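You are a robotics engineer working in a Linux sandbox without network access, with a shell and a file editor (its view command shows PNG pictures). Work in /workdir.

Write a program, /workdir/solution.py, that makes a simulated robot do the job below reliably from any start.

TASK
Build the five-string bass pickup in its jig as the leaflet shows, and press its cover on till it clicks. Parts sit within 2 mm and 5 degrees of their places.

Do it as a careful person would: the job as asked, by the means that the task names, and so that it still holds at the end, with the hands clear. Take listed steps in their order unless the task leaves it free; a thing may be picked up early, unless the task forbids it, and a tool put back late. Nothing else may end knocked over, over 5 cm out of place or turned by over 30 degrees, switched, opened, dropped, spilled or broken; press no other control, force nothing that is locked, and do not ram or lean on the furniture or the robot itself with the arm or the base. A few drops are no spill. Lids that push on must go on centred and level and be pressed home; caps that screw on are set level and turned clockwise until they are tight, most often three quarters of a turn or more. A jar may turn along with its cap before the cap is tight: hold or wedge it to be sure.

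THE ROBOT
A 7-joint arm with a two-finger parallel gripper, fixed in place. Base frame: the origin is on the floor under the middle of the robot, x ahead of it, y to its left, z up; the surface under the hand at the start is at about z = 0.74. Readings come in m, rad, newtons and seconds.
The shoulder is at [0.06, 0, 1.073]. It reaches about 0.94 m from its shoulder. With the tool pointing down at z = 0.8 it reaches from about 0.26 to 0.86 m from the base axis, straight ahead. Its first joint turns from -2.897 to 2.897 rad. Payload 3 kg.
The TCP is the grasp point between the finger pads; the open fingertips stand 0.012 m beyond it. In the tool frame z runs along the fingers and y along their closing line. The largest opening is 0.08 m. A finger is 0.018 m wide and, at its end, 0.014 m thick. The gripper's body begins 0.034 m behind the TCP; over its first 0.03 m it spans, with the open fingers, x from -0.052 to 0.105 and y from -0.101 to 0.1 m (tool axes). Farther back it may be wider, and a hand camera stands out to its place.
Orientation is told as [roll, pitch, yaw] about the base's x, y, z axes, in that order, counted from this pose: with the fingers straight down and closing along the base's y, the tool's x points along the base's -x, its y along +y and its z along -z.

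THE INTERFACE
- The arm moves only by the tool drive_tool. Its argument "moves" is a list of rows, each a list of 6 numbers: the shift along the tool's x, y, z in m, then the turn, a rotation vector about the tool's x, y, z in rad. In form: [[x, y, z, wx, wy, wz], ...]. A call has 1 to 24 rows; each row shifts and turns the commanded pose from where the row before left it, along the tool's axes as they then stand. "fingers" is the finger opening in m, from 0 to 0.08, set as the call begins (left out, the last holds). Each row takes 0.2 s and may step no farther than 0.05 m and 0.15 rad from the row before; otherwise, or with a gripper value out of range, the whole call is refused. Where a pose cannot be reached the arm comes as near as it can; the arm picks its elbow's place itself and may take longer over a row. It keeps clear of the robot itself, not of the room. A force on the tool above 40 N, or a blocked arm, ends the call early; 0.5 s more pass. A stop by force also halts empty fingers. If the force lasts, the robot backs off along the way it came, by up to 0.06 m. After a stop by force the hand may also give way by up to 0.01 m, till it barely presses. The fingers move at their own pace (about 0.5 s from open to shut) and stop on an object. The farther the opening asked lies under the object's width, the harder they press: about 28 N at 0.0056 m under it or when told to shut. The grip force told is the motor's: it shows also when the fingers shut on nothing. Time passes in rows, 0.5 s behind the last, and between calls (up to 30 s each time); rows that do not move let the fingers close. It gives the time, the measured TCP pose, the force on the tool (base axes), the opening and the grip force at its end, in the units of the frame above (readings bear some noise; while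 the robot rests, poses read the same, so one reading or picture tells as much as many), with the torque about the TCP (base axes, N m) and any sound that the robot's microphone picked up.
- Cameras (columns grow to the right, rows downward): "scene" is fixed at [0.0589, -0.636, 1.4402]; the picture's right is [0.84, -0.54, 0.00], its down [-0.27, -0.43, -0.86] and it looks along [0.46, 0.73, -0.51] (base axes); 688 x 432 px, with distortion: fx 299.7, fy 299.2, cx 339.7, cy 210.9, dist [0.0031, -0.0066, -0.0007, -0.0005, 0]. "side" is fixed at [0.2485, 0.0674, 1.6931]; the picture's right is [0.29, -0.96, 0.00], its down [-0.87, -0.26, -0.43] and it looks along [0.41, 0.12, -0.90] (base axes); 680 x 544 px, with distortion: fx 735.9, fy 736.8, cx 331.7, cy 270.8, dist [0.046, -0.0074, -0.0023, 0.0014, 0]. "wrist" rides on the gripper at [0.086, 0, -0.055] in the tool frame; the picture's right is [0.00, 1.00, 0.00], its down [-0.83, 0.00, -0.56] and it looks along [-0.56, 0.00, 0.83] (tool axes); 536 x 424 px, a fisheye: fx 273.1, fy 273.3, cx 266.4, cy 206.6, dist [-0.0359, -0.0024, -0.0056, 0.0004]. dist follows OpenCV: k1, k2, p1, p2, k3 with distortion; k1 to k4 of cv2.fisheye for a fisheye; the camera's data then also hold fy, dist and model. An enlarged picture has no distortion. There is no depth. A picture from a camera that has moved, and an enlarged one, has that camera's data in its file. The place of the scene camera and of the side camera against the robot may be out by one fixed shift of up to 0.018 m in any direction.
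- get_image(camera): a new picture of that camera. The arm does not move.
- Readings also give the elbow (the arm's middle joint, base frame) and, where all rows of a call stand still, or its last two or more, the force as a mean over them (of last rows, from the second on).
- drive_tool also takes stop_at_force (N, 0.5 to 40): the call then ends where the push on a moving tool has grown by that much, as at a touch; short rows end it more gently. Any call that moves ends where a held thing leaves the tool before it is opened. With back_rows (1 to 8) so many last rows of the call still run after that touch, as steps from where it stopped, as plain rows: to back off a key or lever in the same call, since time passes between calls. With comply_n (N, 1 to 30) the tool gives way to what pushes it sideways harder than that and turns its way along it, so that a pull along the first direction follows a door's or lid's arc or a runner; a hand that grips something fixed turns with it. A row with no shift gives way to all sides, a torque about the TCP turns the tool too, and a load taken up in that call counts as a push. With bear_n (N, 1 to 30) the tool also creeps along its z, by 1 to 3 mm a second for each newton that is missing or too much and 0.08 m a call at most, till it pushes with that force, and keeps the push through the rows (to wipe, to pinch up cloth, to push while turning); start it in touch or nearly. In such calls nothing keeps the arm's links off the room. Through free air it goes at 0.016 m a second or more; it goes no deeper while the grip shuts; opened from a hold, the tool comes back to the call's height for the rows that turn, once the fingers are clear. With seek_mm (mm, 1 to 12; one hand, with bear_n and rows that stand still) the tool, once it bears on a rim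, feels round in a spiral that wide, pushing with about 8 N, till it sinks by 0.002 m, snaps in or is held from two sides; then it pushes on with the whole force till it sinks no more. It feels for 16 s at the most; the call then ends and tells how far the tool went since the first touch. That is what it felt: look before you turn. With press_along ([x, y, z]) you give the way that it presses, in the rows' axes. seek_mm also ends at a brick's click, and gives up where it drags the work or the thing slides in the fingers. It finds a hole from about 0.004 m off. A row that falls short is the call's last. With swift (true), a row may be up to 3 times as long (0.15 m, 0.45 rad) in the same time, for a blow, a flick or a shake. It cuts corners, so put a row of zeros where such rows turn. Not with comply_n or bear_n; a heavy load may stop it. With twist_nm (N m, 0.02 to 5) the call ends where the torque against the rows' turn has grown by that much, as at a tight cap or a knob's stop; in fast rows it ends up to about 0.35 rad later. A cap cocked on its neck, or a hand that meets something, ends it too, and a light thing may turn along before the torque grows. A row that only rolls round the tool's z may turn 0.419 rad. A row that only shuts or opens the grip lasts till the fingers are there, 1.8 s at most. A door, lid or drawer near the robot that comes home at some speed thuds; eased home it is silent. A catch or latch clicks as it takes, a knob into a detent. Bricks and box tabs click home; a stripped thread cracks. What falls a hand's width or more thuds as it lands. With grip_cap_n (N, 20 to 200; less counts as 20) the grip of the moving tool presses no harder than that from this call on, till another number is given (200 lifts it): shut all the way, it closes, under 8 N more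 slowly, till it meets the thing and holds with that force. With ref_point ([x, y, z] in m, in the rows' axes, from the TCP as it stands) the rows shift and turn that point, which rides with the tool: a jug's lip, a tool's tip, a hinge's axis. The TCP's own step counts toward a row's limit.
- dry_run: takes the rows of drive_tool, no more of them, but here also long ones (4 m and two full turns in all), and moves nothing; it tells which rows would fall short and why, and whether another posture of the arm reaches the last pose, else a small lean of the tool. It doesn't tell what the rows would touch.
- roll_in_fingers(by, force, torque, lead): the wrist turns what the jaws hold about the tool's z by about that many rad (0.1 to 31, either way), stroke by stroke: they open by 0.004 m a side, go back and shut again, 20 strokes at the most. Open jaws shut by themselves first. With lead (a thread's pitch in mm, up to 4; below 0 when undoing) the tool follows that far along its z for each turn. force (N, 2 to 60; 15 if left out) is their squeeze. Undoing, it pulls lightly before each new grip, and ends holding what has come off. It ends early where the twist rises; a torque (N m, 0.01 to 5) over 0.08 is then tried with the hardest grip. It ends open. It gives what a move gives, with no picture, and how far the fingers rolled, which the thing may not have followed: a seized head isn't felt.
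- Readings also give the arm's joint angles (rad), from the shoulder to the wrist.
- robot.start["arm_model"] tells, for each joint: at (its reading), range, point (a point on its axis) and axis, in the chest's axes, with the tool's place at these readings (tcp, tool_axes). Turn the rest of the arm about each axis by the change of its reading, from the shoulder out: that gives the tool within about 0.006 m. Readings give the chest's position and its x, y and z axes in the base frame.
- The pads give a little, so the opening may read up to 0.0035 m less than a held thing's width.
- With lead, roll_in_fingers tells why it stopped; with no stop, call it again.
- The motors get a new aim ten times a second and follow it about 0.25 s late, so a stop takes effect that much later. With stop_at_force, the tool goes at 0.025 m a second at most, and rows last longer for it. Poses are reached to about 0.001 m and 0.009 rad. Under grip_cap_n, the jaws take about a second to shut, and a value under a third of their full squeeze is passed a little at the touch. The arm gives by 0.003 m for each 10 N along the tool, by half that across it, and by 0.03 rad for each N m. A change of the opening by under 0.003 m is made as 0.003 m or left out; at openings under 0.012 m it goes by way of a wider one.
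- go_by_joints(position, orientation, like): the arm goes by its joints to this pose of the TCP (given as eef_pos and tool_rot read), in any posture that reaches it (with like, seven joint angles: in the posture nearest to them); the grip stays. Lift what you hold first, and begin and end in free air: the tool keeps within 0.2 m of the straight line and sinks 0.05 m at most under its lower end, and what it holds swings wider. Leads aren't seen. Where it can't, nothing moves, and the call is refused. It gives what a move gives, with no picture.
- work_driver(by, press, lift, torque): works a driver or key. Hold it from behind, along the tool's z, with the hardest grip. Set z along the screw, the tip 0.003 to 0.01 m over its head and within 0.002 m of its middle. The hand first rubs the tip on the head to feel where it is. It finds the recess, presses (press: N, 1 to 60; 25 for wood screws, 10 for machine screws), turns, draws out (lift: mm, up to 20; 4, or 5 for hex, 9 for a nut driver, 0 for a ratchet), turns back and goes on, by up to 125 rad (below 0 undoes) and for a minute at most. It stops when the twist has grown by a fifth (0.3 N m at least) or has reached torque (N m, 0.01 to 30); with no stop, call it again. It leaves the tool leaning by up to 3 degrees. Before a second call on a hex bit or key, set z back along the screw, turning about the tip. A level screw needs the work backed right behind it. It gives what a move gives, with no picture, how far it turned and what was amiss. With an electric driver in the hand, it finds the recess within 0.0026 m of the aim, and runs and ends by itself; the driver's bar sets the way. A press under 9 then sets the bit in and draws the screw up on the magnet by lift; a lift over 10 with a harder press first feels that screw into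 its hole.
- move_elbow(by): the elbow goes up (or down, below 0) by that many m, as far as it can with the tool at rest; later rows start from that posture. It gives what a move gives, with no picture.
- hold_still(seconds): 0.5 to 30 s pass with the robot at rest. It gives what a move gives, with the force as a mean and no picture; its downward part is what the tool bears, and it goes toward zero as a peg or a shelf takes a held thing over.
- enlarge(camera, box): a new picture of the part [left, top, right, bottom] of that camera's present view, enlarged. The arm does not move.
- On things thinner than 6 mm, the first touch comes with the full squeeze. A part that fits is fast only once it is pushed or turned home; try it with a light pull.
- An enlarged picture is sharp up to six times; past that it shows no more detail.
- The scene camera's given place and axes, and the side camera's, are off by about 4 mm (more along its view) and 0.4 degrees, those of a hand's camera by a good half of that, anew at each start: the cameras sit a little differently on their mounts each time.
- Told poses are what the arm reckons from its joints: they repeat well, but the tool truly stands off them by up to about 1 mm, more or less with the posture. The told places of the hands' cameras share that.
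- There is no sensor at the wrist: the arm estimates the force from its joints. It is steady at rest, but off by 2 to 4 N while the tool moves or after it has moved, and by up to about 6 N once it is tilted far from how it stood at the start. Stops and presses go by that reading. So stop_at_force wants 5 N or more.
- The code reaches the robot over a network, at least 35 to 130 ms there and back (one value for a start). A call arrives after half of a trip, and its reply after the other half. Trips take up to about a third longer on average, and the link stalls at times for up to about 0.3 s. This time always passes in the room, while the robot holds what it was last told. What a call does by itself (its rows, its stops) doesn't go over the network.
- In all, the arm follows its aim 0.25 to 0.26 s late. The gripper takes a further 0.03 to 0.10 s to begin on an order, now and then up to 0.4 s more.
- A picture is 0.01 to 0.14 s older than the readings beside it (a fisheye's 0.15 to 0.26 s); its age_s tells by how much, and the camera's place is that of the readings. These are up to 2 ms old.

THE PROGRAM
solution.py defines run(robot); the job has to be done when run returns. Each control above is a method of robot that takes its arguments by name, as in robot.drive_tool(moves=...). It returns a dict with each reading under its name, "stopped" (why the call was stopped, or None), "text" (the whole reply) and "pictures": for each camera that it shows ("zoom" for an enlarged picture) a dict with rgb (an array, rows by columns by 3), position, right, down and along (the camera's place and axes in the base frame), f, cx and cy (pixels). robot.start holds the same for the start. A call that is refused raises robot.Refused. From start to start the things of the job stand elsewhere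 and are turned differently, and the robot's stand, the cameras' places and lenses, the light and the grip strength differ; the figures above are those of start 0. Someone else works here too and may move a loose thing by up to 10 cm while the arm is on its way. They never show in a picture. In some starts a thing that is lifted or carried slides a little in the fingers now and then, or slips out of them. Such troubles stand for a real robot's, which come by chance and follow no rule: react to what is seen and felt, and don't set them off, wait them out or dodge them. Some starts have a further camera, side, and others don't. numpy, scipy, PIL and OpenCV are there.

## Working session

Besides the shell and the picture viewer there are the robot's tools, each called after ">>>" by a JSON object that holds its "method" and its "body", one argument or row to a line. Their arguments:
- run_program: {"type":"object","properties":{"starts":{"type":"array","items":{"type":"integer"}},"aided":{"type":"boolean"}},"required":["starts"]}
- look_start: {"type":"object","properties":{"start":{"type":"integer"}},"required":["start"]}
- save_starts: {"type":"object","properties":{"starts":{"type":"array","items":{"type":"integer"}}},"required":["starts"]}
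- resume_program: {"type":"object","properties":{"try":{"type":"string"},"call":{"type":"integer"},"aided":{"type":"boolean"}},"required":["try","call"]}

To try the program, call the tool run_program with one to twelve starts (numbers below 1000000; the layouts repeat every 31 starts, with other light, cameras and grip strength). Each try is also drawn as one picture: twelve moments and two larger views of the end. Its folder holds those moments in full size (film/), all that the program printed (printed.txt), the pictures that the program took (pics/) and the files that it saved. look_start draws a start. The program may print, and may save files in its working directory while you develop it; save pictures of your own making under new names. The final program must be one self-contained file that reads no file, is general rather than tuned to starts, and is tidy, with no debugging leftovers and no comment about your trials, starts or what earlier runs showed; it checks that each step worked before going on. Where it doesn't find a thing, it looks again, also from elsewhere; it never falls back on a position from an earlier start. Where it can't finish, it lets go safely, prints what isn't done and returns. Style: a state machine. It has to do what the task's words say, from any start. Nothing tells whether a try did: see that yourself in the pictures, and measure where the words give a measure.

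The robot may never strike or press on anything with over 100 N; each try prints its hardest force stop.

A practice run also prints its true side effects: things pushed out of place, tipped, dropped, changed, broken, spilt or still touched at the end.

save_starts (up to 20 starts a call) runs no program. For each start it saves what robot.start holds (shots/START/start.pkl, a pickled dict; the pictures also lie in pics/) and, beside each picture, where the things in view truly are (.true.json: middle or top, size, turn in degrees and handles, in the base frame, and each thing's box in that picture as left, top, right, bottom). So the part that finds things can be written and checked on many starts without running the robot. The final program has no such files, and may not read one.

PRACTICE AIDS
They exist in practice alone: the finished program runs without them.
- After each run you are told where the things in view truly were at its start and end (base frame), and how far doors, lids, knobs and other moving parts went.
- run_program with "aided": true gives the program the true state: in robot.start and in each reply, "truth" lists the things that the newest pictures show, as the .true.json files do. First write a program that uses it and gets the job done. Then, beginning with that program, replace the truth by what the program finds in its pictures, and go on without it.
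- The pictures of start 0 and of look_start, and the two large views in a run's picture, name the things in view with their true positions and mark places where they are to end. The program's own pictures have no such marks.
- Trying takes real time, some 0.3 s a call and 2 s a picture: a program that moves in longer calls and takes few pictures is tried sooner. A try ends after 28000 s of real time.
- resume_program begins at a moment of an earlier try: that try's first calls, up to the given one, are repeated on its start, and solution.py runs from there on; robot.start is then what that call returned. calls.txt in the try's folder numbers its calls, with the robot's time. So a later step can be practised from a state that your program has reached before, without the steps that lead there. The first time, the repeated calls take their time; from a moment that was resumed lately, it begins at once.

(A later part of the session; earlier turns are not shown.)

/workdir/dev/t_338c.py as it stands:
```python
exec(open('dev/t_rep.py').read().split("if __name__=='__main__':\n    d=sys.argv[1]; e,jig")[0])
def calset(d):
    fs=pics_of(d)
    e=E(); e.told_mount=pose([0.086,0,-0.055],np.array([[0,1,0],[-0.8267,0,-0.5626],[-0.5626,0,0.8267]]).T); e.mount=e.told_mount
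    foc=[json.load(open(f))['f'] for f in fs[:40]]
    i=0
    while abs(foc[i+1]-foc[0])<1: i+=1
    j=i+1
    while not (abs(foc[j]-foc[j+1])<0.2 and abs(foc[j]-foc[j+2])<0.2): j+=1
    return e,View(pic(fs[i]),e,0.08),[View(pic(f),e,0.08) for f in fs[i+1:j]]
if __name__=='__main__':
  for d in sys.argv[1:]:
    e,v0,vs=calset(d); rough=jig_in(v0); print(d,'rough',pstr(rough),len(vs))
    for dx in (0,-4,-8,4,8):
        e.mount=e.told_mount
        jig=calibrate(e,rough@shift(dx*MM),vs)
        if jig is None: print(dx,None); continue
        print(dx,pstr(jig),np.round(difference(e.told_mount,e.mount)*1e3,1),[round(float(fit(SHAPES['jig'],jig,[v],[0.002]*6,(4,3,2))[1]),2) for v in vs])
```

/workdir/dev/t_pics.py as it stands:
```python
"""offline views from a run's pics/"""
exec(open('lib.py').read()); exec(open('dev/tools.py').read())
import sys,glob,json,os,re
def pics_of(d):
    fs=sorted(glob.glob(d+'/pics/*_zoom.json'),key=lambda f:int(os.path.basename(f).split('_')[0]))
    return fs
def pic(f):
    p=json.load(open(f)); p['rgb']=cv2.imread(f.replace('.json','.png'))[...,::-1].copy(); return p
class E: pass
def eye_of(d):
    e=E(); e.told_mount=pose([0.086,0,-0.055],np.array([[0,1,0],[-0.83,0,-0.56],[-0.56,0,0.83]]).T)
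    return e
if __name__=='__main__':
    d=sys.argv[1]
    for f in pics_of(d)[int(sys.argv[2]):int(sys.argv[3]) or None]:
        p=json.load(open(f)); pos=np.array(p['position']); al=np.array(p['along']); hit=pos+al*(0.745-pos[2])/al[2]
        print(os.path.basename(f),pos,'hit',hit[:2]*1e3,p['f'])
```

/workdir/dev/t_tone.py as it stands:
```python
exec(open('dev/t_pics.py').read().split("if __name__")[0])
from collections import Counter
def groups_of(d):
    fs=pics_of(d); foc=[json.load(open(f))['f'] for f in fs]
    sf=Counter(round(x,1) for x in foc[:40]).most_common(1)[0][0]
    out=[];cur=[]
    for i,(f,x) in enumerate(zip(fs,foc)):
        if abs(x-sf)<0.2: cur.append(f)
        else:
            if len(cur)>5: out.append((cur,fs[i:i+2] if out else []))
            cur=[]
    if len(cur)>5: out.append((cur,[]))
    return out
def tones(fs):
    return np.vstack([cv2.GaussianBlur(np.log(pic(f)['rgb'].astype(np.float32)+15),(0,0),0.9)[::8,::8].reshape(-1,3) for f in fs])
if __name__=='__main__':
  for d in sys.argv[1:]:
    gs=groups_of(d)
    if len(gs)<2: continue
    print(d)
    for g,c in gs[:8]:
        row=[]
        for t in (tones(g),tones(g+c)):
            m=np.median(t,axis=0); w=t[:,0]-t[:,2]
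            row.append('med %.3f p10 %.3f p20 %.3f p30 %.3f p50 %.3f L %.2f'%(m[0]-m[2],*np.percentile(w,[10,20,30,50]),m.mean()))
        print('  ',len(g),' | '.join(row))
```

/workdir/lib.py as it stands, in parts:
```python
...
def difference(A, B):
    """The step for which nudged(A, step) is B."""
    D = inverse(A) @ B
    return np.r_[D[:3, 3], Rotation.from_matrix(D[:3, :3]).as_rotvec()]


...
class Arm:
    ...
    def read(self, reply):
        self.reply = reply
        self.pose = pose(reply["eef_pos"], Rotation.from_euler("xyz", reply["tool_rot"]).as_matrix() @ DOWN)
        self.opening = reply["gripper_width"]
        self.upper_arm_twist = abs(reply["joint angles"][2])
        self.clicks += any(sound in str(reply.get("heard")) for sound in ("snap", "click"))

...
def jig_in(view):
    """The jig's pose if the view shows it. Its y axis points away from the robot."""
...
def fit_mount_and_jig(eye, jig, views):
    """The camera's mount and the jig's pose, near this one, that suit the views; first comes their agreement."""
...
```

```bash
cd /workdir && cat > dev/t_cal1.py <<'EOF'
exec(open('dev/t_338c.py').read().split("if __name__=='__main__':\n  for")[0])
for d in sys.argv[1:]:
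    try:
        e,v0,vs=calset(d); rough=jig_in(v0)
        a,m,jig=fit_mount_and_jig(e,rough,vs)
        print('%.2f'%a,d[5:],len(vs),'rough off',np.round(difference(jig,rough)[[0,1,2,5]]*1e3,1),flush=True)
    except Exception as x: pass
EOF
export OMP_NUM_THREADS=1 OPENBLAS_NUM_THREADS=1; timeout 170 python dev/t_cal1.py runs/063_* runs/056_* $(ls -d runs/04* | sort -r) > v/n1.txt 2>&1 & timeout 170 python dev/t_cal1.py runs/062_start31[456] runs/062_start370 runs/055_* $(ls -d runs/03* | sort -r) > v/n2.txt 2>&1; wait; cat v/n1.txt v/n2.txt | wc -l; cat v/n1.txt v/n2.txt | sort | head -8; cp lib.py solution.py; rm -rf v/src_066; cp -r src v/src_066; md5sum solution.py
```

```text
58
0.70 063_start321 6 rough off [ 2.2 -2.5  1.7  0.6]
0.71 063_start323 6 rough off [ 1.5 -0.6 -2.2  3. ]
0.72 031_start229 6 rough off [-0.9 -0.5 -3.2  0.8]
0.72 055_start329 6 rough off [-2.7 -1.5  4.6  2.2]
0.73 031_start232 6 rough off [ 0.6 -0.8  2.6 -0.3]
0.73 032_start232 6 rough off [ 0.6 -0.9  2.6 -0.5]
0.73 056_start310 6 rough off [ 1.3 -4.7  3.2  2.6]
0.73 056_start322 6 rough off [ 1.8 -0.7 -2.7 -0.2]
106cc7ba8725fb7cbe51f723aa44071c  solution.py
```

>>> {"method": "run_program", "body": {
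  "starts": [369,342,343,344,345,346]
}}

```text
start 369: the program ran to its end; ended at 1018 s after 542 calls; force stops 0; side effects: none; picture: runs/066_start369/film.png
truly, at the start (base frame, m): brass baseplate middle [0.271, 0.536, 0.755], turned 142.0 degrees; bar magnet middle [0.134, 0.617, 0.743], turned -170.0 degrees; pickup coil middle [0.534, 0.572, 0.746], turned -138.0 degrees; bar magnet middle [0.488, 0.497, 0.743], turned 101.0 degrees; pickup coil middle [0.484, 0.596, 0.746], turned 48.0 degrees; steel pole middle [0.378, 0.644, 0.748], turned 50.0 degrees; steel pole middle [0.425, 0.668, 0.748], turned 165.0 degrees; steel pole middle [0.608, 0.267, 0.748], turned 51.0 degrees; steel pole middle [0.424, 0.361, 0.748], turned -99.0 degrees; steel pole middle [0.596, 0.58, 0.748], turned -146.0 degrees; steel pole middle [0.314, 0.422, 0.748], turned 84.0 degrees; steel pole middle [0.528, 0.512, 0.748], turned -102.0 degrees; steel pole middle [0.342, 0.468, 0.748], turned -173.0 degrees; steel pole middle [0.263, 0.375, 0.748], turned -85.0 degrees; steel pole middle [0.615, 0.352, 0.748], turned -16.0 degrees; pickup cover middle [0.633, 0.453, 0.75], turned 99.0 degrees
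truly, at the end (base frame, m): brass baseplate middle [0.381, 0.536, 0.77], turned 135.0 degrees; bar magnet middle [0.373, 0.528, 0.767], turned 135.0 degrees; pickup coil middle [0.373, 0.528, 0.776], turned -45.0 degrees; bar magnet middle [0.389, 0.545, 0.767], turned 135.0 degrees; pickup coil middle [0.389, 0.545, 0.776], turned 135.0 degrees; steel pole middle [0.377, 0.557, 0.778], turned 52.0 degrees; steel pole middle [0.402, 0.533, 0.778], turned 169.0 degrees; steel pole middle [0.397, 0.504, 0.778], turned 65.0 degrees; steel pole middle [0.348, 0.553, 0.778], turned -98.0 degrees; steel pole middle [0.373, 0.529, 0.778], turned -127.0 degrees; steel pole middle [0.389, 0.545, 0.778], turned 102.0 degrees; steel pole middle [0.414, 0.52, 0.778], turned -85.0 degrees; steel pole middle [0.364, 0.57, 0.778], turned -155.0 degrees; steel pole middle [0.36, 0.541, 0.778], turned -101.0 degrees; steel pole middle [0.385, 0.516, 0.778], turned 11.0 degrees; pickup cover middle [0.381, 0.536, 0.774], turned 135.0 degrees
The pickup is built and its cover has clicked home.

start 342: the program ran to its end; ended at 1170 s after 628 calls; force stops 0; side effects: none; picture: runs/066_start342/film.png
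truly, at the start (base frame, m): brass baseplate middle [0.424, 0.335, 0.748], turned 128.0 degrees; bar magnet middle [0.47, 0.244, 0.743], turned 52.0 degrees; pickup coil middle [0.432, 0.494, 0.749], turned -135.0 degrees; bar magnet middle [0.658, 0.509, 0.743], turned -32.0 degrees; pickup coil middle [0.564, 0.631, 0.746], turned -41.0 degrees; steel pole middle [0.669, 0.356, 0.748], turned 26.0 degrees; steel pole middle [0.726, 0.407, 0.748], turned -33.0 degrees; steel pole middle [0.829, 0.244, 0.748], turned -70.0 degrees; steel pole middle [0.757, -0.012, 0.748], turned -2.0 degrees; steel pole middle [0.674, 0.439, 0.748], turned 135.0 degrees; steel pole middle [0.801, 0.028, 0.748], turned -166.0 degrees; steel pole middle [0.651, 0.404, 0.748], turned 12.0 degrees; steel pole middle [0.588, 0.464, 0.748], turned -162.0 degrees; steel pole middle [0.686, 0.32, 0.748], turned -163.0 degrees; steel pole middle [0.816, 0.088, 0.748], turned 92.0 degrees; pickup cover middle [0.796, 0.336, 0.75], turned -59.0 degrees
truly, at the end (base frame, m): brass baseplate middle [0.593, 0.324, 0.77], turned 135.0 degrees; bar magnet middle [0.601, 0.333, 0.767], turned 135.0 degrees; pickup coil middle [0.601, 0.332, 0.776], turned -45.0 degrees; bar magnet middle [0.585, 0.316, 0.767], turned -45.0 degrees; pickup coil middle [0.585, 0.316, 0.776], turned -45.0 degrees; steel pole middle [0.577, 0.357, 0.778], turned 24.0 degrees; steel pole middle [0.56, 0.34, 0.778], turned -15.0 degrees; steel pole middle [0.573, 0.328, 0.778], turned -10.0 degrees; steel pole middle [0.61, 0.291, 0.778], turned 42.0 degrees; steel pole middle [0.626, 0.307, 0.778], turned -179.0 degrees; steel pole middle [0.597, 0.303, 0.778], turned -137.0 degrees; steel pole middle [0.601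, 0.332, 0.778], turned 59.0 degrees; steel pole middle [0.614, 0.319, 0.778], turned -148.0 degrees; steel pole middle [0.589, 0.345, 0.778], turned -104.0 degrees; steel pole middle [0.585, 0.315, 0.778], turned 137.0 degrees; pickup cover middle [0.593, 0.324, 0.774], turned -45.0 degrees
The pickup is built and its cover has clicked home.

start 343: the program ran to its end; ended at 1185 s after 663 calls; force stops 0; side effects: none; picture: runs/066_start343/film.png
truly, at the start (base frame, m): brass baseplate middle [0.366, 0.522, 0.762], turned -174.0 degrees; bar magnet middle [0.082, 0.759, 0.743], turned -70.0 degrees; pickup coil middle [0.218, 0.695, 0.75], turned -135.0 degrees; bar magnet middle [0.221, 0.56, 0.743], turned 134.0 degrees; pickup coil middle [0.316, 0.829, 0.761], turned 135.0 degrees; steel pole middle [0.429, 0.656, 0.748], turned 115.0 degrees; steel pole middle [0.492, 0.589, 0.748], turned 54.0 degrees; steel pole middle [0.193, 0.542, 0.748], turned 129.0 degrees; steel pole middle [0.542, 0.369, 0.748], turned -9.0 degrees; steel pole middle [0.516, 0.527, 0.748], turned 111.0 degrees; steel pole middle [0.397, 0.702, 0.748], turned -11.0 degrees; steel pole middle [0.259, 0.691, 0.748], turned -54.0 degrees; steel pole middle [0.572, 0.55, 0.748], turned 176.0 degrees; steel pole middle [0.551, 0.491, 0.748], turned 4.0 degrees; steel pole middle [0.335, 0.43, 0.748], turned -166.0 degrees; pickup cover middle [0.274, 0.367, 0.75], turned -98.0 degrees
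truly, at the end (base frame, m): brass baseplate middle [0.31, 0.607, 0.77], turned 135.0 degrees; bar magnet middle [0.302, 0.599, 0.767], turned -45.0 degrees; pickup coil middle [0.318, 0.615, 0.776], turned -45.0 degrees; bar magnet middle [0.318, 0.616, 0.767], turned 135.0 degrees; pickup coil middle [0.302, 0.599, 0.776], turned 135.0 degrees; steel pole middle [0.305, 0.628, 0.778], turned 130.0 degrees; steel pole middle [0.326, 0.574, 0.778], turned -100.0 degrees; steel pole middle [0.33, 0.603, 0.778], turned 128.0 degrees; steel pole middle [0.314, 0.587, 0.778], turned 21.0 degrees; steel pole middle [0.277, 0.624, 0.778], turned 111.0 degrees; steel pole middle [0.318, 0.615, 0.778], turned -11.0 degrees; steel pole middle [0.293, 0.64, 0.778], turned -57.0 degrees; steel pole middle [0.302, 0.599, 0.778], turned -150.0 degrees; steel pole middle [0.289, 0.612, 0.778], turned 9.0 degrees; steel pole middle [0.342, 0.59, 0.778], turned -170.0 degrees; pickup cover middle [0.31, 0.607, 0.774], turned -45.0 degrees
The pickup is built and its cover has clicked home.

start 344: the program ran to its end; ended at 983 s after 543 calls; force stops 0; side effects: none; picture: runs/066_start344/film.png
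truly, at the start (base frame, m): brass baseplate middle [0.241, 0.569, 0.756], turned -64.0 degrees; bar magnet middle [0.528, 0.268, 0.743], turned 164.0 degrees; pickup coil middle [0.668, 0.346, 0.746], turned -88.0 degrees; bar magnet middle [0.741, 0.421, 0.743], turned -141.0 degrees; pickup coil middle [0.595, 0.485, 0.746], turned -139.0 degrees; steel pole middle [0.543, 0.53, 0.748], turned 21.0 degrees; steel pole middle [0.451, 0.242, 0.748], turned 70.0 degrees; steel pole middle [0.701, 0.281, 0.748], turned -67.0 degrees; steel pole middle [0.68, 0.431, 0.748], turned 159.0 degrees; steel pole middle [0.767, 0.274, 0.748], turned -36.0 degrees; steel pole middle [0.591, 0.206, 0.748], turned -166.0 degrees; steel pole middle [0.358, 0.28, 0.748], turned 108.0 degrees; steel pole middle [0.457, 0.506, 0.748], turned -160.0 degrees; steel pole middle [0.453, 0.334, 0.748], turned -153.0 degrees; steel pole middle [0.43, 0.468, 0.748], turned 115.0 degrees; pickup cover middle [0.624, 0.083, 0.75], turned -48.0 degrees
truly, at the end (base frame, m): brass baseplate middle [0.522, 0.395, 0.77], turned -45.0 degrees; bar magnet middle [0.531, 0.402, 0.767], turned 135.0 degrees; pickup coil middle [0.514, 0.387, 0.776], turned -45.0 degrees; bar magnet middle [0.514, 0.387, 0.767], turned -45.0 degrees; pickup coil middle [0.531, 0.403, 0.776], turned -45.0 degrees; steel pole middle [0.531, 0.403, 0.778], turned 37.0 degrees; steel pole middle [0.555, 0.379, 0.778], turned 113.0 degrees; steel pole middle [0.527, 0.375, 0.778], turned -54.0 degrees; steel pole middle [0.543, 0.391, 0.778], turned -158.0 degrees; steel pole middle [0.539, 0.362, 0.778], turned -7.0 degrees; steel pole middle [0.514, 0.387, 0.778], turned -136.0 degrees; steel pole middle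 [0.502, 0.399, 0.778], turned 105.0 degrees; steel pole middle [0.518, 0.415, 0.778], turned -130.0 degrees; steel pole middle [0.506, 0.428, 0.778], turned -150.0 degrees; steel pole middle [0.49, 0.412, 0.778], turned 102.0 degrees; pickup cover middle [0.522, 0.395, 0.774], turned -45.0 degrees
The pickup is built and its cover has clicked home.

start 345: the program ran to its end; ended at 1110 s after 607 calls; force stops 0; side effects: none; picture: runs/066_start345/film.png
truly, at the start (base frame, m): brass baseplate middle [0.365, 0.426, 0.758], turned 22.0 degrees; bar magnet middle [0.718, 0.455, 0.743], turned -156.0 degrees; pickup coil middle [0.587, 0.44, 0.746], turned -165.0 degrees; bar magnet middle [0.779, 0.405, 0.743], turned -44.0 degrees; pickup coil middle [0.489, 0.61, 0.746], turned 27.0 degrees; steel pole middle [0.683, 0.033, 0.748], turned -35.0 degrees; steel pole middle [0.451, 0.249, 0.748], turned 65.0 degrees; steel pole middle [0.481, 0.308, 0.748], turned -118.0 degrees; steel pole middle [0.509, 0.281, 0.748], turned 119.0 degrees; steel pole middle [0.715, 0.392, 0.748], turned -90.0 degrees; steel pole middle [0.54, 0.264, 0.748], turned -180.0 degrees; steel pole middle [0.551, 0.219, 0.748], turned 74.0 degrees; steel pole middle [0.579, 0.13, 0.748], turned 23.0 degrees; steel pole middle [0.623, 0.143, 0.748], turned 152.0 degrees; steel pole middle [0.583, 0.206, 0.748], turned 39.0 degrees; pickup cover middle [0.781, 0.263, 0.75], turned 133.0 degrees
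truly, at the end (base frame, m): brass baseplate middle [0.593, 0.324, 0.77], turned 135.0 degrees; bar magnet middle [0.601, 0.332, 0.767], turned -45.0 degrees; pickup coil middle [0.601, 0.332, 0.776], turned -45.0 degrees; bar magnet middle [0.585, 0.315, 0.767], turned -45.0 degrees; pickup coil middle [0.585, 0.315, 0.776], turned 135.0 degrees; steel pole middle [0.609, 0.291, 0.778], turned 10.0 degrees; steel pole middle [0.572, 0.328, 0.778], turned 79.0 degrees; steel pole middle [0.614, 0.32, 0.778], turned -88.0 degrees; steel pole middle [0.589, 0.345, 0.778], turned 148.0 degrees; steel pole middle [0.56, 0.34, 0.778], turned -82.0 degrees; steel pole middle [0.576, 0.357, 0.778], turned -180.0 degrees; steel pole middle [0.601, 0.332, 0.778], turned 119.0 degrees; steel pole middle [0.597, 0.303, 0.778], turned 34.0 degrees; steel pole middle [0.585, 0.315, 0.778], turned -178.0 degrees; steel pole middle [0.626, 0.308, 0.778], turned 83.0 degrees; pickup cover middle [0.593, 0.324, 0.774], turned 135.0 degrees
The pickup is built and its cover has clicked home.

start 346: the program ran to its end; ended at 1235 s after 705 calls; force stops 0; side effects: none; picture: runs/066_start346/film.png
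truly, at the start (base frame, m): brass baseplate middle [0.467, 0.254, 0.748], turned 75.0 degrees; bar magnet middle [0.416, 0.367, 0.755], turned 78.0 degrees; pickup coil middle [0.53, 0.526, 0.755], turned -1.0 degrees; bar magnet middle [0.313, 0.342, 0.743], turned 90.0 degrees; pickup coil middle [0.756, 0.332, 0.746], turned 73.0 degrees; steel pole middle [0.862, 0.032, 0.748], turned 111.0 degrees; steel pole middle [0.639, 0.367, 0.748], turned -44.0 degrees; steel pole middle [0.723, -0.059, 0.748], turned 159.0 degrees; steel pole middle [0.667, 0.126, 0.748], turned -10.0 degrees; steel pole middle [0.626, 0.116, 0.748], turned -29.0 degrees; steel pole middle [0.578, 0.036, 0.748], turned -177.0 degrees; steel pole middle [0.679, 0.355, 0.748], turned 54.0 degrees; steel pole middle [0.579, 0.192, 0.748], turned 124.0 degrees; steel pole middle [0.736, 0.253, 0.748], turned -39.0 degrees; steel pole middle [0.75, 0.217, 0.748], turned -152.0 degrees; pickup cover middle [0.854, 0.198, 0.75], turned -21.0 degrees
truly, at the end (base frame, m): brass baseplate middle [0.629, 0.289, 0.77], turned 135.0 degrees; bar magnet middle [0.637, 0.296, 0.767], turned 135.0 degrees; pickup coil middle [0.62, 0.28, 0.776], turned -45.0 degrees; bar magnet middle [0.621, 0.281, 0.767], turned 135.0 degrees; pickup coil middle [0.637, 0.297, 0.776], turned 135.0 degrees; steel pole middle [0.633, 0.267, 0.778], turned 168.0 degrees; steel pole middle [0.612, 0.321, 0.778], turned -13.0 degrees; steel pole middle [0.645, 0.255, 0.778], turned -166.0 degrees; steel pole middle [0.596, 0.305, 0.778], turned 10.0 degrees; steel pole middle [0.608, 0.292, 0.778], turned 2.0 degrees; steel pole middle [0.621, 0.28, 0.778], turned -130.0 degrees; steel pole middle [0.625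, 0.309, 0.778], turned 99.0 degrees; steel pole middle [0.637, 0.297, 0.778], turned 169.0 degrees; steel pole middle [0.649, 0.284, 0.778], turned 7.0 degrees; steel pole middle [0.662, 0.272, 0.778], turned -106.0 degrees; pickup cover middle [0.629, 0.289, 0.774], turned 135.0 degrees
The pickup is built and its cover has clicked home.
```

>>> {"method": "run_program", "body": {
  "starts": [347,348,349,350,351,352]
}}

```text
start 347: the program ran to its end; ended at 1151 s after 628 calls; force stops 1, the hardest at 40 N; side effects: none; picture: runs/067_start347/film.png
truly, at the start (base frame, m): brass baseplate middle [0.639, 0.479, 0.758], turned 106.0 degrees; bar magnet middle [0.569, 0.24, 0.743], turned -60.0 degrees; pickup coil middle [0.707, 0.241, 0.746], turned 90.0 degrees; bar magnet middle [0.581, 0.324, 0.743], turned -8.0 degrees; pickup coil middle [0.758, 0.262, 0.746], turned 93.0 degrees; steel pole middle [0.534, 0.147, 0.748], turned 31.0 degrees; steel pole middle [0.441, 0.122, 0.748], turned -142.0 degrees; steel pole middle [0.457, 0.061, 0.748], turned -35.0 degrees; steel pole middle [0.508, 0.184, 0.748], turned -129.0 degrees; steel pole middle [0.481, -0.002, 0.748], turned 83.0 degrees; steel pole middle [0.712, 0.079, 0.748], turned 158.0 degrees; steel pole middle [0.825, 0.232, 0.748], turned -156.0 degrees; steel pole middle [0.411, 0.123, 0.748], turned -137.0 degrees; steel pole middle [0.801, 0.183, 0.748], turned -60.0 degrees; steel pole middle [0.721, 0.114, 0.748], turned -83.0 degrees; pickup cover middle [0.846, -0.039, 0.75], turned 29.0 degrees
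truly, at the end (base frame, m): brass baseplate middle [0.648, 0.21, 0.77], turned 90.0 degrees; bar magnet middle [0.66, 0.21, 0.767], turned -90.0 degrees; pickup coil middle [0.637, 0.21, 0.776], turned 90.0 degrees; bar magnet middle [0.637, 0.21, 0.767], turned 90.0 degrees; pickup coil middle [0.66, 0.21, 0.776], turned 90.0 degrees; steel pole middle [0.66, 0.228, 0.778], turned 46.0 degrees; steel pole middle [0.637, 0.228, 0.778], turned -143.0 degrees; steel pole middle [0.637, 0.21, 0.778], turned -51.0 degrees; steel pole middle [0.66, 0.21, 0.778], turned -129.0 degrees; steel pole middle [0.636, 0.175, 0.778], turned 83.0 degrees; steel pole middle [0.66, 0.192, 0.778], turned -171.0 degrees; steel pole middle [0.637, 0.245, 0.778], turned -142.0 degrees; steel pole middle [0.637, 0.193, 0.778], turned -150.0 degrees; steel pole middle [0.659, 0.175, 0.778], turned -46.0 degrees; steel pole middle [0.66, 0.245, 0.778], turned -83.0 degrees; pickup cover middle [0.648, 0.21, 0.774], turned 90.0 degrees
The pickup is built and its cover has clicked home.

start 348: the program ran to its end; ended at 1054 s after 578 calls; force stops 0; side effects: none; picture: runs/067_start348/film.png
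truly, at the start (base frame, m): brass baseplate middle [0.484, -0.217, 0.748], turned 129.0 degrees; bar magnet middle [0.47, -0.058, 0.743], turned 107.0 degrees; pickup coil middle [0.771, -0.091, 0.75], turned 157.0 degrees; bar magnet middle [0.599, -0.013, 0.758], turned -51.0 degrees; pickup coil middle [0.787, 0.013, 0.758], turned 74.0 degrees; steel pole middle [0.761, -0.216, 0.748], turned 159.0 degrees; steel pole middle [0.706, -0.524, 0.748], turned 35.0 degrees; steel pole middle [0.477, -0.579, 0.748], turned 100.0 degrees; steel pole middle [0.676, -0.321, 0.748], turned 96.0 degrees; steel pole middle [0.451, -0.412, 0.748], turned 152.0 degrees; steel pole middle [0.792, -0.476, 0.748], turned -113.0 degrees; steel pole middle [0.733, -0.246, 0.748], turned -143.0 degrees; steel pole middle [0.707, -0.197, 0.748], turned -147.0 degrees; steel pole middle [0.695, -0.163, 0.748], turned -140.0 degrees; steel pole middle [0.515, -0.346, 0.748], turned 159.0 degrees; pickup cover middle [0.734, -0.355, 0.75], turned -85.0 degrees
truly, at the end (base frame, m): brass baseplate middle [0.599, -0.24, 0.77], turned -90.0 degrees; bar magnet middle [0.61, -0.24, 0.767], turned 90.0 degrees; pickup coil middle [0.61, -0.24, 0.776], turned -90.0 degrees; bar magnet middle [0.587, -0.24, 0.767], turned -90.0 degrees; pickup coil middle [0.587, -0.24, 0.776], turned 90.0 degrees; steel pole middle [0.587, -0.205, 0.778], turned 144.0 degrees; steel pole middle [0.587, -0.24, 0.778], turned 108.0 degrees; steel pole middle [0.587, -0.258, 0.778], turned 134.0 degrees; steel pole middle [0.61, -0.205, 0.778], turned 111.0 degrees; steel pole middle [0.587, -0.222, 0.778], turned -164.0 degrees; steel pole middle [0.587, -0.275, 0.778], turned 158.0 degrees;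 steel pole middle [0.61, -0.275, 0.778], turned -113.0 degrees; steel pole middle [0.61, -0.222, 0.778], turned -114.0 degrees; steel pole middle [0.61, -0.24, 0.778], turned -110.0 degrees; steel pole middle [0.61, -0.258, 0.778], turned -156.0 degrees; pickup cover middle [0.599, -0.24, 0.774], turned -90.0 degrees
The pickup is built and its cover has clicked home.

start 349: the program ran to its end; ended at 1005 s after 568 calls; force stops 0; side effects: none; picture: runs/067_start349/film.png
truly, at the start (base frame, m): brass baseplate middle [0.336, 0.521, 0.763], turned 121.0 degrees; bar magnet middle [0.5, 0.53, 0.743], turned 103.0 degrees; pickup coil middle [0.298, 0.426, 0.746], turned -55.0 degrees; bar magnet middle [0.372, 0.716, 0.751], turned 77.0 degrees; pickup coil middle [0.509, 0.67, 0.754], turned 148.0 degrees; steel pole middle [0.591, 0.436, 0.748], turned -27.0 degrees; steel pole middle [0.731, 0.443, 0.748], turned 146.0 degrees; steel pole middle [0.365, 0.292, 0.748], turned 30.0 degrees; steel pole middle [0.61, 0.378, 0.748], turned 82.0 degrees; steel pole middle [0.505, 0.595, 0.748], turned 12.0 degrees; steel pole middle [0.565, 0.403, 0.748], turned 31.0 degrees; steel pole middle [0.614, 0.512, 0.748], turned 146.0 degrees; steel pole middle [0.434, 0.58, 0.748], turned 164.0 degrees; steel pole middle [0.422, 0.401, 0.748], turned -102.0 degrees; steel pole middle [0.675, 0.204, 0.748], turned 134.0 degrees; pickup cover middle [0.692, 0.375, 0.75], turned -129.0 degrees
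truly, at the end (base frame, m): brass baseplate middle [0.452, 0.465, 0.77], turned 135.0 degrees; bar magnet middle [0.46, 0.473, 0.767], turned 135.0 degrees; pickup coil middle [0.46, 0.473, 0.776], turned -45.0 degrees; bar magnet middle [0.444, 0.457, 0.767], turned 135.0 degrees; pickup coil middle [0.444, 0.457, 0.776], turned 135.0 degrees; steel pole middle [0.485, 0.449, 0.778], turned -14.0 degrees; steel pole middle [0.456, 0.445, 0.778], turned 171.0 degrees; steel pole middle [0.444, 0.457, 0.778], turned 31.0 degrees; steel pole middle [0.431, 0.469, 0.778], turned 99.0 degrees; steel pole middle [0.472, 0.461, 0.778], turned 21.0 degrees; steel pole middle [0.46, 0.473, 0.778], turned 46.0 degrees; steel pole middle [0.419, 0.481, 0.778], turned 147.0 degrees; steel pole middle [0.447, 0.486, 0.778], turned 164.0 degrees; steel pole middle [0.435, 0.498, 0.778], turned -58.0 degrees; steel pole middle [0.469, 0.432, 0.778], turned 165.0 degrees; pickup cover middle [0.452, 0.465, 0.774], turned -45.0 degrees
The pickup is built and its cover has clicked home.

start 350: the program ran to its end; ended at 1152 s after 636 calls; force stops 0; side effects: none; picture: runs/067_start350/film.png
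truly, at the start (base frame, m): brass baseplate middle [0.127, 0.537, 0.748], turned 105.0 degrees; bar magnet middle [0.302, 0.457, 0.743], turned 146.0 degrees; pickup coil middle [0.39, 0.42, 0.751], turned 132.0 degrees; bar magnet middle [0.596, 0.476, 0.743], turned 74.0 degrees; pickup coil middle [0.384, 0.787, 0.746], turned -91.0 degrees; steel pole middle [0.326, 0.377, 0.748], turned -141.0 degrees; steel pole middle [0.441, 0.25, 0.748], turned 102.0 degrees; steel pole middle [0.681, 0.249, 0.748], turned -41.0 degrees; steel pole middle [0.424, 0.33, 0.748], turned 133.0 degrees; steel pole middle [0.547, 0.495, 0.748], turned 177.0 degrees; steel pole middle [0.467, 0.331, 0.748], turned 4.0 degrees; steel pole middle [0.577, 0.563, 0.748], turned 104.0 degrees; steel pole middle [0.497, 0.233, 0.748], turned 164.0 degrees; steel pole middle [0.547, 0.418, 0.748], turned 110.0 degrees; steel pole middle [0.462, 0.557, 0.748], turned -125.0 degrees; pickup cover middle [0.707, 0.412, 0.75], turned 35.0 degrees
truly, at the end (base frame, m): brass baseplate middle [0.452, 0.466, 0.77], turned 135.0 degrees; bar magnet middle [0.443, 0.458, 0.767], turned 135.0 degrees; pickup coil middle [0.443, 0.457, 0.776], turned 135.0 degrees; bar magnet middle [0.46, 0.474, 0.767], turned 135.0 degrees; pickup coil middle [0.46, 0.474, 0.776], turned -45.0 degrees; steel pole middle [0.418, 0.482, 0.778], turned -156.0 degrees; steel pole middle [0.443, 0.457, 0.778], turned 124.0 degrees; steel pole middle [0.468, 0.433, 0.778], turned -11.0 degrees; steel pole middle [0.484, 0.449, 0.778], turned 146.0 degrees; steel pole middle [0.447, 0.486, 0.778], turned -169.0 degrees; steel pole middle [0.472, 0.461, 0.778], turned 31.0 degrees; steel pole middle [0.431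, 0.47, 0.778], turned 103.0 degrees; steel pole middle [0.456, 0.445, 0.778], turned 179.0 degrees; steel pole middle [0.459, 0.473, 0.778], turned 124.0 degrees; steel pole middle [0.435, 0.498, 0.778], turned -95.0 degrees; pickup cover middle [0.452, 0.466, 0.774], turned 135.0 degrees
The pickup is built and its cover has clicked home.

start 351: the program ran to its end; ended at 1009 s after 545 calls; force stops 0; side effects: none; picture: runs/067_start351/film.png
truly, at the start (base frame, m): brass baseplate middle [-0.016, 0.595, 0.751], turned 112.0 degrees; bar magnet middle [0.274, 0.454, 0.743], turned 130.0 degrees; pickup coil middle [0.042, 0.71, 0.761], turned -36.0 degrees; bar magnet middle [0.396, 0.76, 0.743], turned -120.0 degrees; pickup coil middle [0.073, 0.783, 0.761], turned -4.0 degrees; steel pole middle [0.214, 0.433, 0.748], turned -118.0 degrees; steel pole middle [0.595, 0.589, 0.748], turned -32.0 degrees; steel pole middle [0.457, 0.755, 0.748], turned 178.0 degrees; steel pole middle [0.286, 0.521, 0.748], turned -73.0 degrees; steel pole middle [0.207, 0.52, 0.748], turned 81.0 degrees; steel pole middle [0.47, 0.436, 0.748], turned 136.0 degrees; steel pole middle [0.515, 0.637, 0.748], turned 43.0 degrees; steel pole middle [0.597, 0.671, 0.748], turned 2.0 degrees; steel pole middle [0.387, 0.674, 0.748], turned 17.0 degrees; steel pole middle [0.473, 0.646, 0.748], turned 158.0 degrees; pickup cover middle [0.251, 0.741, 0.75], turned -86.0 degrees
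truly, at the end (base frame, m): brass baseplate middle [0.291, 0.598, 0.77], turned 180.0 degrees; bar magnet middle [0.291, 0.61, 0.767], turned -180.0 degrees; pickup coil middle [0.291, 0.61, 0.776], turned 0.0 degrees; bar magnet middle [0.291, 0.587, 0.767], turned 0.0 degrees; pickup coil middle [0.291, 0.587, 0.776], turned 0.0 degrees; steel pole middle [0.308, 0.61, 0.778], turned -88.0 degrees; steel pole middle [0.291, 0.587, 0.778], turned 13.0 degrees; steel pole middle [0.308, 0.587, 0.778], turned -121.0 degrees; steel pole middle [0.256, 0.61, 0.778], turned -57.0 degrees; steel pole middle [0.273, 0.61, 0.778], turned 112.0 degrees; steel pole middle [0.273, 0.587, 0.778], turned 168.0 degrees; steel pole middle [0.256, 0.587, 0.778], turned 59.0 degrees; steel pole middle [0.326, 0.587, 0.778], turned 48.0 degrees; steel pole middle [0.291, 0.61, 0.778], turned 61.0 degrees; steel pole middle [0.326, 0.61, 0.778], turned -156.0 degrees; pickup cover middle [0.291, 0.598, 0.774], turned 0.0 degrees
The pickup is built and its cover has clicked home.

start 352: the program ran to its end; ended at 971 s after 510 calls; force stops 0; side effects: none; picture: runs/067_start352/film.png
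truly, at the start (base frame, m): brass baseplate middle [0.325, 0.438, 0.748], turned 99.0 degrees; bar magnet middle [0.505, 0.433, 0.753], turned 175.0 degrees; pickup coil middle [0.532, 0.536, 0.76], turned -62.0 degrees; bar magnet middle [0.384, 0.573, 0.743], turned -14.0 degrees; pickup coil middle [0.622, 0.503, 0.746], turned 45.0 degrees; steel pole middle [0.56, 0.252, 0.748], turned -3.0 degrees; steel pole middle [0.492, 0.339, 0.748], turned 67.0 degrees; steel pole middle [0.701, 0.308, 0.748], turned -40.0 degrees; steel pole middle [0.459, 0.264, 0.748], turned -128.0 degrees; steel pole middle [0.495, 0.179, 0.748], turned 135.0 degrees; steel pole middle [0.605, 0.106, 0.748], turned 141.0 degrees; steel pole middle [0.575, 0.442, 0.748], turned -67.0 degrees; steel pole middle [0.525, 0.261, 0.748], turned -34.0 degrees; steel pole middle [0.56, 0.121, 0.748], turned -74.0 degrees; steel pole middle [0.857, 0.293, 0.748], turned 128.0 degrees; pickup cover middle [0.781, 0.244, 0.75], turned -44.0 degrees
truly, at the end (base frame, m): brass baseplate middle [0.558, 0.359, 0.77], turned 135.0 degrees; bar magnet middle [0.565, 0.368, 0.767], turned 135.0 degrees; pickup coil middle [0.549, 0.351, 0.776], turned -45.0 degrees; bar magnet middle [0.549, 0.352, 0.767], turned -45.0 degrees; pickup coil middle [0.566, 0.367, 0.776], turned 135.0 degrees; steel pole middle [0.578, 0.355, 0.778], turned 29.0 degrees; steel pole middle [0.541, 0.392, 0.778], turned 114.0 degrees; steel pole middle [0.524, 0.376, 0.778], turned -29.0 degrees; steel pole middle [0.59, 0.342, 0.778], turned -83.0 degrees; steel pole middle [0.537, 0.364, 0.778], turned 149.0 degrees; steel pole middle [0.561, 0.339, 0.778], turned 169.0 degrees; steel pole middle [0.553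, 0.38, 0.778], turned -34.0 degrees; steel pole middle [0.566, 0.368, 0.778], turned 0.0 degrees; steel pole middle [0.549, 0.352, 0.778], turned -34.0 degrees; steel pole middle [0.574, 0.326, 0.778], turned -172.0 degrees; pickup cover middle [0.558, 0.359, 0.774], turned -45.0 degrees
The pickup is built and its cover has clicked home.
```

View /workdir/runs/067_start347/film.png

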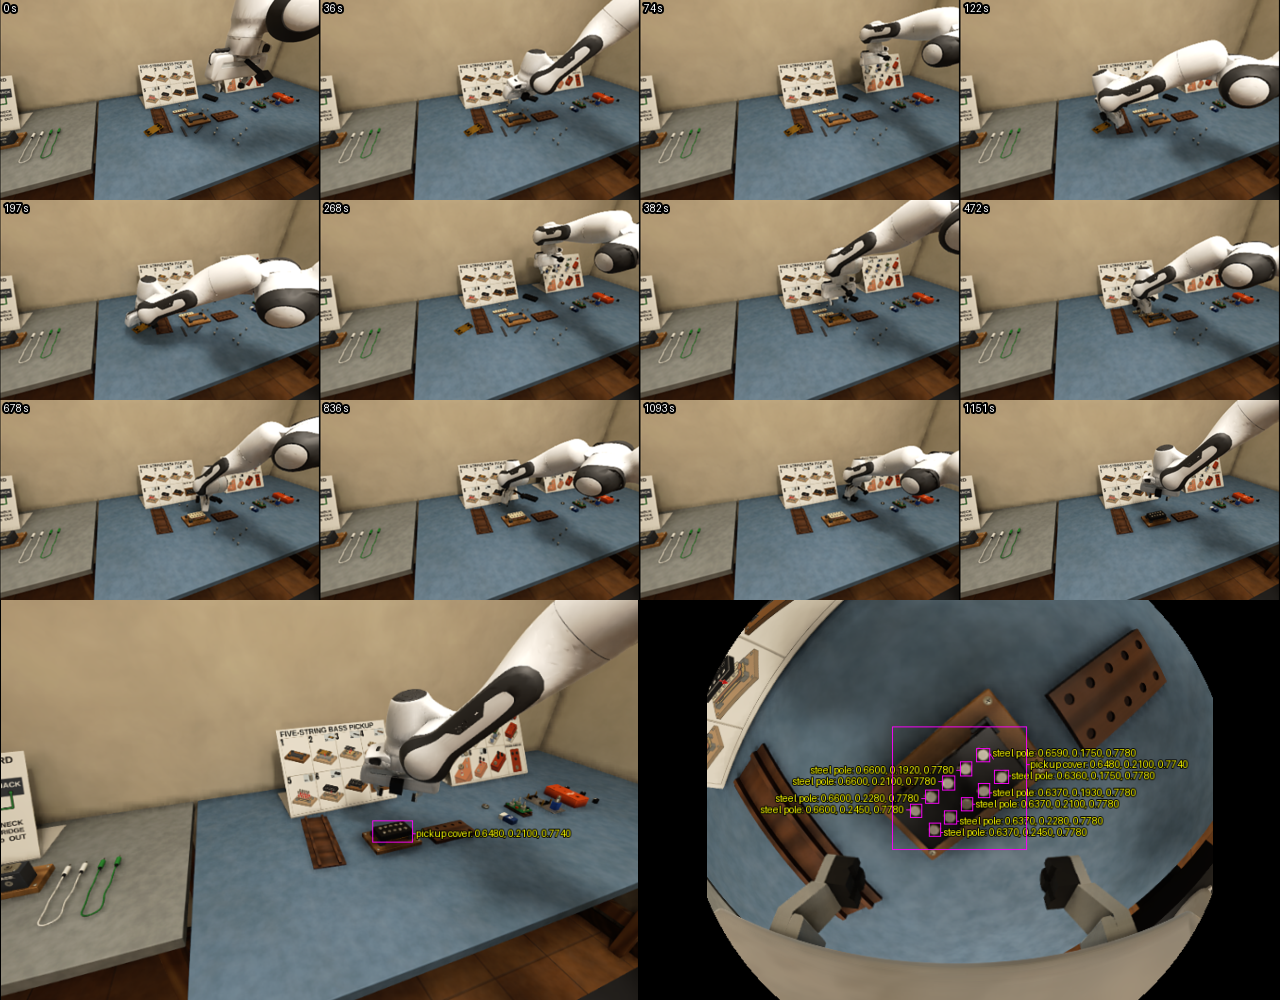

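```bash
cd /workdir && md5sum solution.py runs/067_start347/solution.py && sed -n 1,30p solution.py && grep -n "print(\|open(\|pickle\|truth\|TODO\|debug" solution.py; grep -n -i "#.*\(trial\|start \|run \|earlier\|seen in\)" solution.py; python - <<'EOF'
import ast,re
s=open('/workdir/solution.py').read(); t=ast.parse(s)
names=[n.name for n in ast.walk(t) if isinstance(n,(ast.FunctionDef,ast.ClassDef))]
names+=[x.id for n in t.body if isinstance(n,ast.Assign) for x in n.targets if isinstance(x,ast.Name)]
names+=[a.asname or a.name for n in t.body if isinstance(n,(ast.Import,ast.ImportFrom)) for a in n.names]
print('used once only:',[n for n in set(names) if len(re.findall(r'\b'+n+r'\b',s))<2])
EOF
python dev/t_pics.py runs/067_start347 0 0 | awk '{print $1, $(NF-2), $(NF-1), $NF}' | python -c "
import sys
prev=None
for l in sys.stdin:
    f=float(l.split()[-1])
    if prev is None or abs(f-prev)>0.3: print(l.strip().replace('_zoom.json',''),end=' ; ')
    prev=f
"
```

```text
106cc7ba8725fb7cbe51f723aa44071c  solution.py
106cc7ba8725fb7cbe51f723aa44071c  runs/067_start347/solution.py
"""Builds the five-string bass pickup in its jig: baseplate, two magnets, two coils, ten poles, cover.

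All seeing is done with the hand camera, by fitting the edges of the things' known shapes to its
pictures. The jig, seen from all sides, also tells how that camera sits on the hand.

The job is a state machine (class Job):

    LOCATE    find the jig
    SURVEY    find the parts and whatever else stands round the jig
    CHOOSE    decide which part is next and how to handle it
    EXAMINE   look at that part closely
    PICK      take it
    INSERT    line it up with its seat and lower it till it is felt to be in
    SET_DOWN  put it on a free spot, to take it afresh
    DRAG      slide it out of a place where the fingers cannot take it
    TIP       lay it flat if it lies on its side
    PRESS     push it home; the cover till it clicks
    CHECK     see that the layer just built sits in its place
    RECOVER   free the hand after a step that did not work
    FINISH    let go and lift the hand clear
"""

import heapq
import itertools
from collections import namedtuple
from enum import Enum
from functools import cached_property, lru_cache

import cv2
import numpy as np
1929:            print("Not done:", ", ".join([*undone, "the cover has not clicked"]))
1930:            print("Last trouble:", self.setbacks[-1] if self.setbacks else "too many steps")
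1932:            print("The pickup is built and its cover has clicked home.")
used once only: ['finish', 'choose', 'drag', 'recover', 'locate', 'examine', 'set_down', 'check', 'insert', 'run']
002 [629.06 328.71] 367.5 ; 004 [659.24 207.87] 590.7 ; 007 [654.31 202.14] 615.1 ; 009 [651.74 203.87] 627.0 ; 012 [654.33 210.46] 680.5 ; 014 [649.2 205.47] 578.9 ; 017 [646.32 204.65] 634.1 ; 024 [485.11 525.43] 549.7 ; 063 474.3 ] 787.7 ; 068 482. ] 788.9 ; 073 [642.51 460.01] 660.4 ; 079 [487.08 526.63] 549.7 ; 115 [690.02 528.77] 801.3 ; 120 [666.64 522.99] 459.3 ; 129 [485.48 526.23] 549.7 ; 164 [676.23 520.43] 807.4 ; 168 [687.26 494.91] 736.2 ; 177 [647.86 192.48] 534.9 ; 180 [647.67 184.94] 515.0 ; 188 [650.12 206.51] 573.3 ; 192 [649.1 213.98] 496.9 ; 197 [567.93 235.46] 1072.9 ; 201 [585.16 212.15] 829.2 ; 211 [660.23 193.33] 527.7 ; 213 [659.41 188.83] 538.6 ; 223 [650.58 205.77] 576.4 ; 227 [648.39 212.01] 496.9 ; 231 [580.23 319.93] 1092.7 ; 236 327.9 ] 830.5 ; 246 [635.57 195.72] 517.0 ; 248 [636.96 189.45] 531.4 ; 261 206.4 ] 573.3 ; 266 [648.35 213.45] 493.7 ; 270 [757. 259.54] 849.7 ; 274 [759.18 235.09] 637.1 ; 284 [660.18 200.14] 477.1 ; 286 [660.67 195.92] 472.5 ; 295 [649.95 205.93] 573.6 ; 299 [649.03 213.79] 494.4 ; 303 237.8 ] 844.3 ; 307 [690.36 239.68] 562.1 ; 316 [486.93 524.77] 549.7 ; 349 205.6 ] 573.6 ; 353 213.9 ] 493.4 ; 358 [735.45 236.04] 849.0 ; 362 [736.31 214.27] 639.8 ; 370 [637.93 204.55] 481.2 ; 372 200.9 ] 479.7 ; 381 [649.8 205.65] 573.6 ; 385 [649.06 214.38] 496.9 ; 389 [719.56 110.45] 1800.9 ; 393 [709.71 93.57] 1742.3 ; 401 [660.3 244.5] 308.5 ; 403 239.1 ] 294.2 ; 413 [532.37 142.08] 1800.9 ; 417 [521.52 126.84] 1742.3 ; 429 [659.88 226.76] 433.4 ; 431 [657.74 222.03] 430.1 ; 439 179.9 ] 1800.9 ; 444 [495.82 163.01] 1736.6 ; 452 [658.9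 208.14] 503.2 ; 454 [656.43 204.32] 504.6 ; 465 [710.65 76.03] 1797.9 ; 470 [695.14 62.14] 1736.6 ; 478 [659.92 191.12] 641.3 ; 480 [658.93 187.73] 633.7 ; 488 [798.63 180.05] 1797.9 ; 492 [784.55 166.45] 1742.3 ; 501 [659.32 174.43] 621.6 ; 503 [657.4 168.94] 589.4 ; 512 [820.61 231.17] 1797.9 ; 516 [805.38 221.03] 1753.7 ; 524 251. ] 365.0 ; 526 [639.39 246.47] 345.6 ; 534 [440.6 118.5] 1797.9 ; 539 [424.37 106.49] 1742.3 ; 546 [635.31 226.98] 454.4 ; 549 [632.36 222.61] 440.1 ; 558 [456.45 56.48] 1797.9 ; 563 [445.98 40.29] 1742.3 ; 570 [635.23 209.49] 492.5 ; 572 [632.63 205.96] 467.6 ; 582 [410.66 119.12] 1797.9 ; 586 101.9 ] 1736.6 ; 597 191.7 ] 518.0 ; 599 [634.52 188.14] 501.7 ; 607 [479.17 -5.86] 1800.9 ; 611 [463.9 -19.34] 1736.6 ; 619 [635.8 174.08] 551.2 ; 621 [632.62 171.05] 530.9 ; 629 206.8 ] 576.4 ; 633 [648.34 213.21] 493.7 ; 638 -39.1 ] 724.3 ; 642 [820.82 -52.11] 608.8 ; 654 [648.41 202.25] 451.5 ; 656 [647.99 196.16] 464.3 ; 672 [649.91 206.88] 573.3 ; 676 [648.17 213.46] 493.7 ; 
```

```bash
cd /workdir && python - <<'EOF'
exec(open('dev/t_tone.py').read().split("if __name__=='__main__':\n  for")[0])
rows=[]
for d in sorted(glob.glob('runs/06[67]_*')):
    fs=pics_of(d); gs=groups_of(d); print(d,len(gs)-1,'repeat surveys',[os.path.basename(g[0])[:3] for g,c in gs[1:]])
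    for g,c in gs[1:]:
        i=fs.index(g[0]); rows.append((d[-3:],fs[i-1],fs[fs.index(g[-1])+1]))
tiles=[]
for name,a,b in rows:
    im=cv2.imread(a.replace('.json','.png')); im=cv2.resize(im,(220,220),interpolation=cv2.INTER_AREA)
    im=np.clip(255*(im/255.)**0.75,0,255).astype(np.uint8); cv2.putText(im,name+':'+os.path.basename(a)[:3],(3,16),0,0.55,(0,255,255),2); tiles.append(im)
while len(tiles)%6: tiles.append(tiles[0]*0)
cv2.imwrite('v/a.png',np.vstack([np.hstack(tiles[i:i+6]) for i in range(0,len(tiles),6)]))
EOF
```

```text
runs/066_start342 3 repeat surveys ['145', '274', '601']
runs/066_start343 2 repeat surveys ['242', '460']
runs/066_start344 1 repeat surveys ['284']
runs/066_start345 2 repeat surveys ['151', '208']
runs/066_start346 4 repeat surveys ['082', '129', '486', '619']
runs/066_start369 1 repeat surveys ['084']
runs/067_start347 3 repeat surveys ['079', '129', '316']
runs/067_start348 1 repeat surveys ['234']
runs/067_start349 1 repeat surveys ['236']
runs/067_start350 3 repeat surveys ['072', '231', '326']
runs/067_start351 0 repeat surveys []
runs/067_start352 0 repeat surveys []
```

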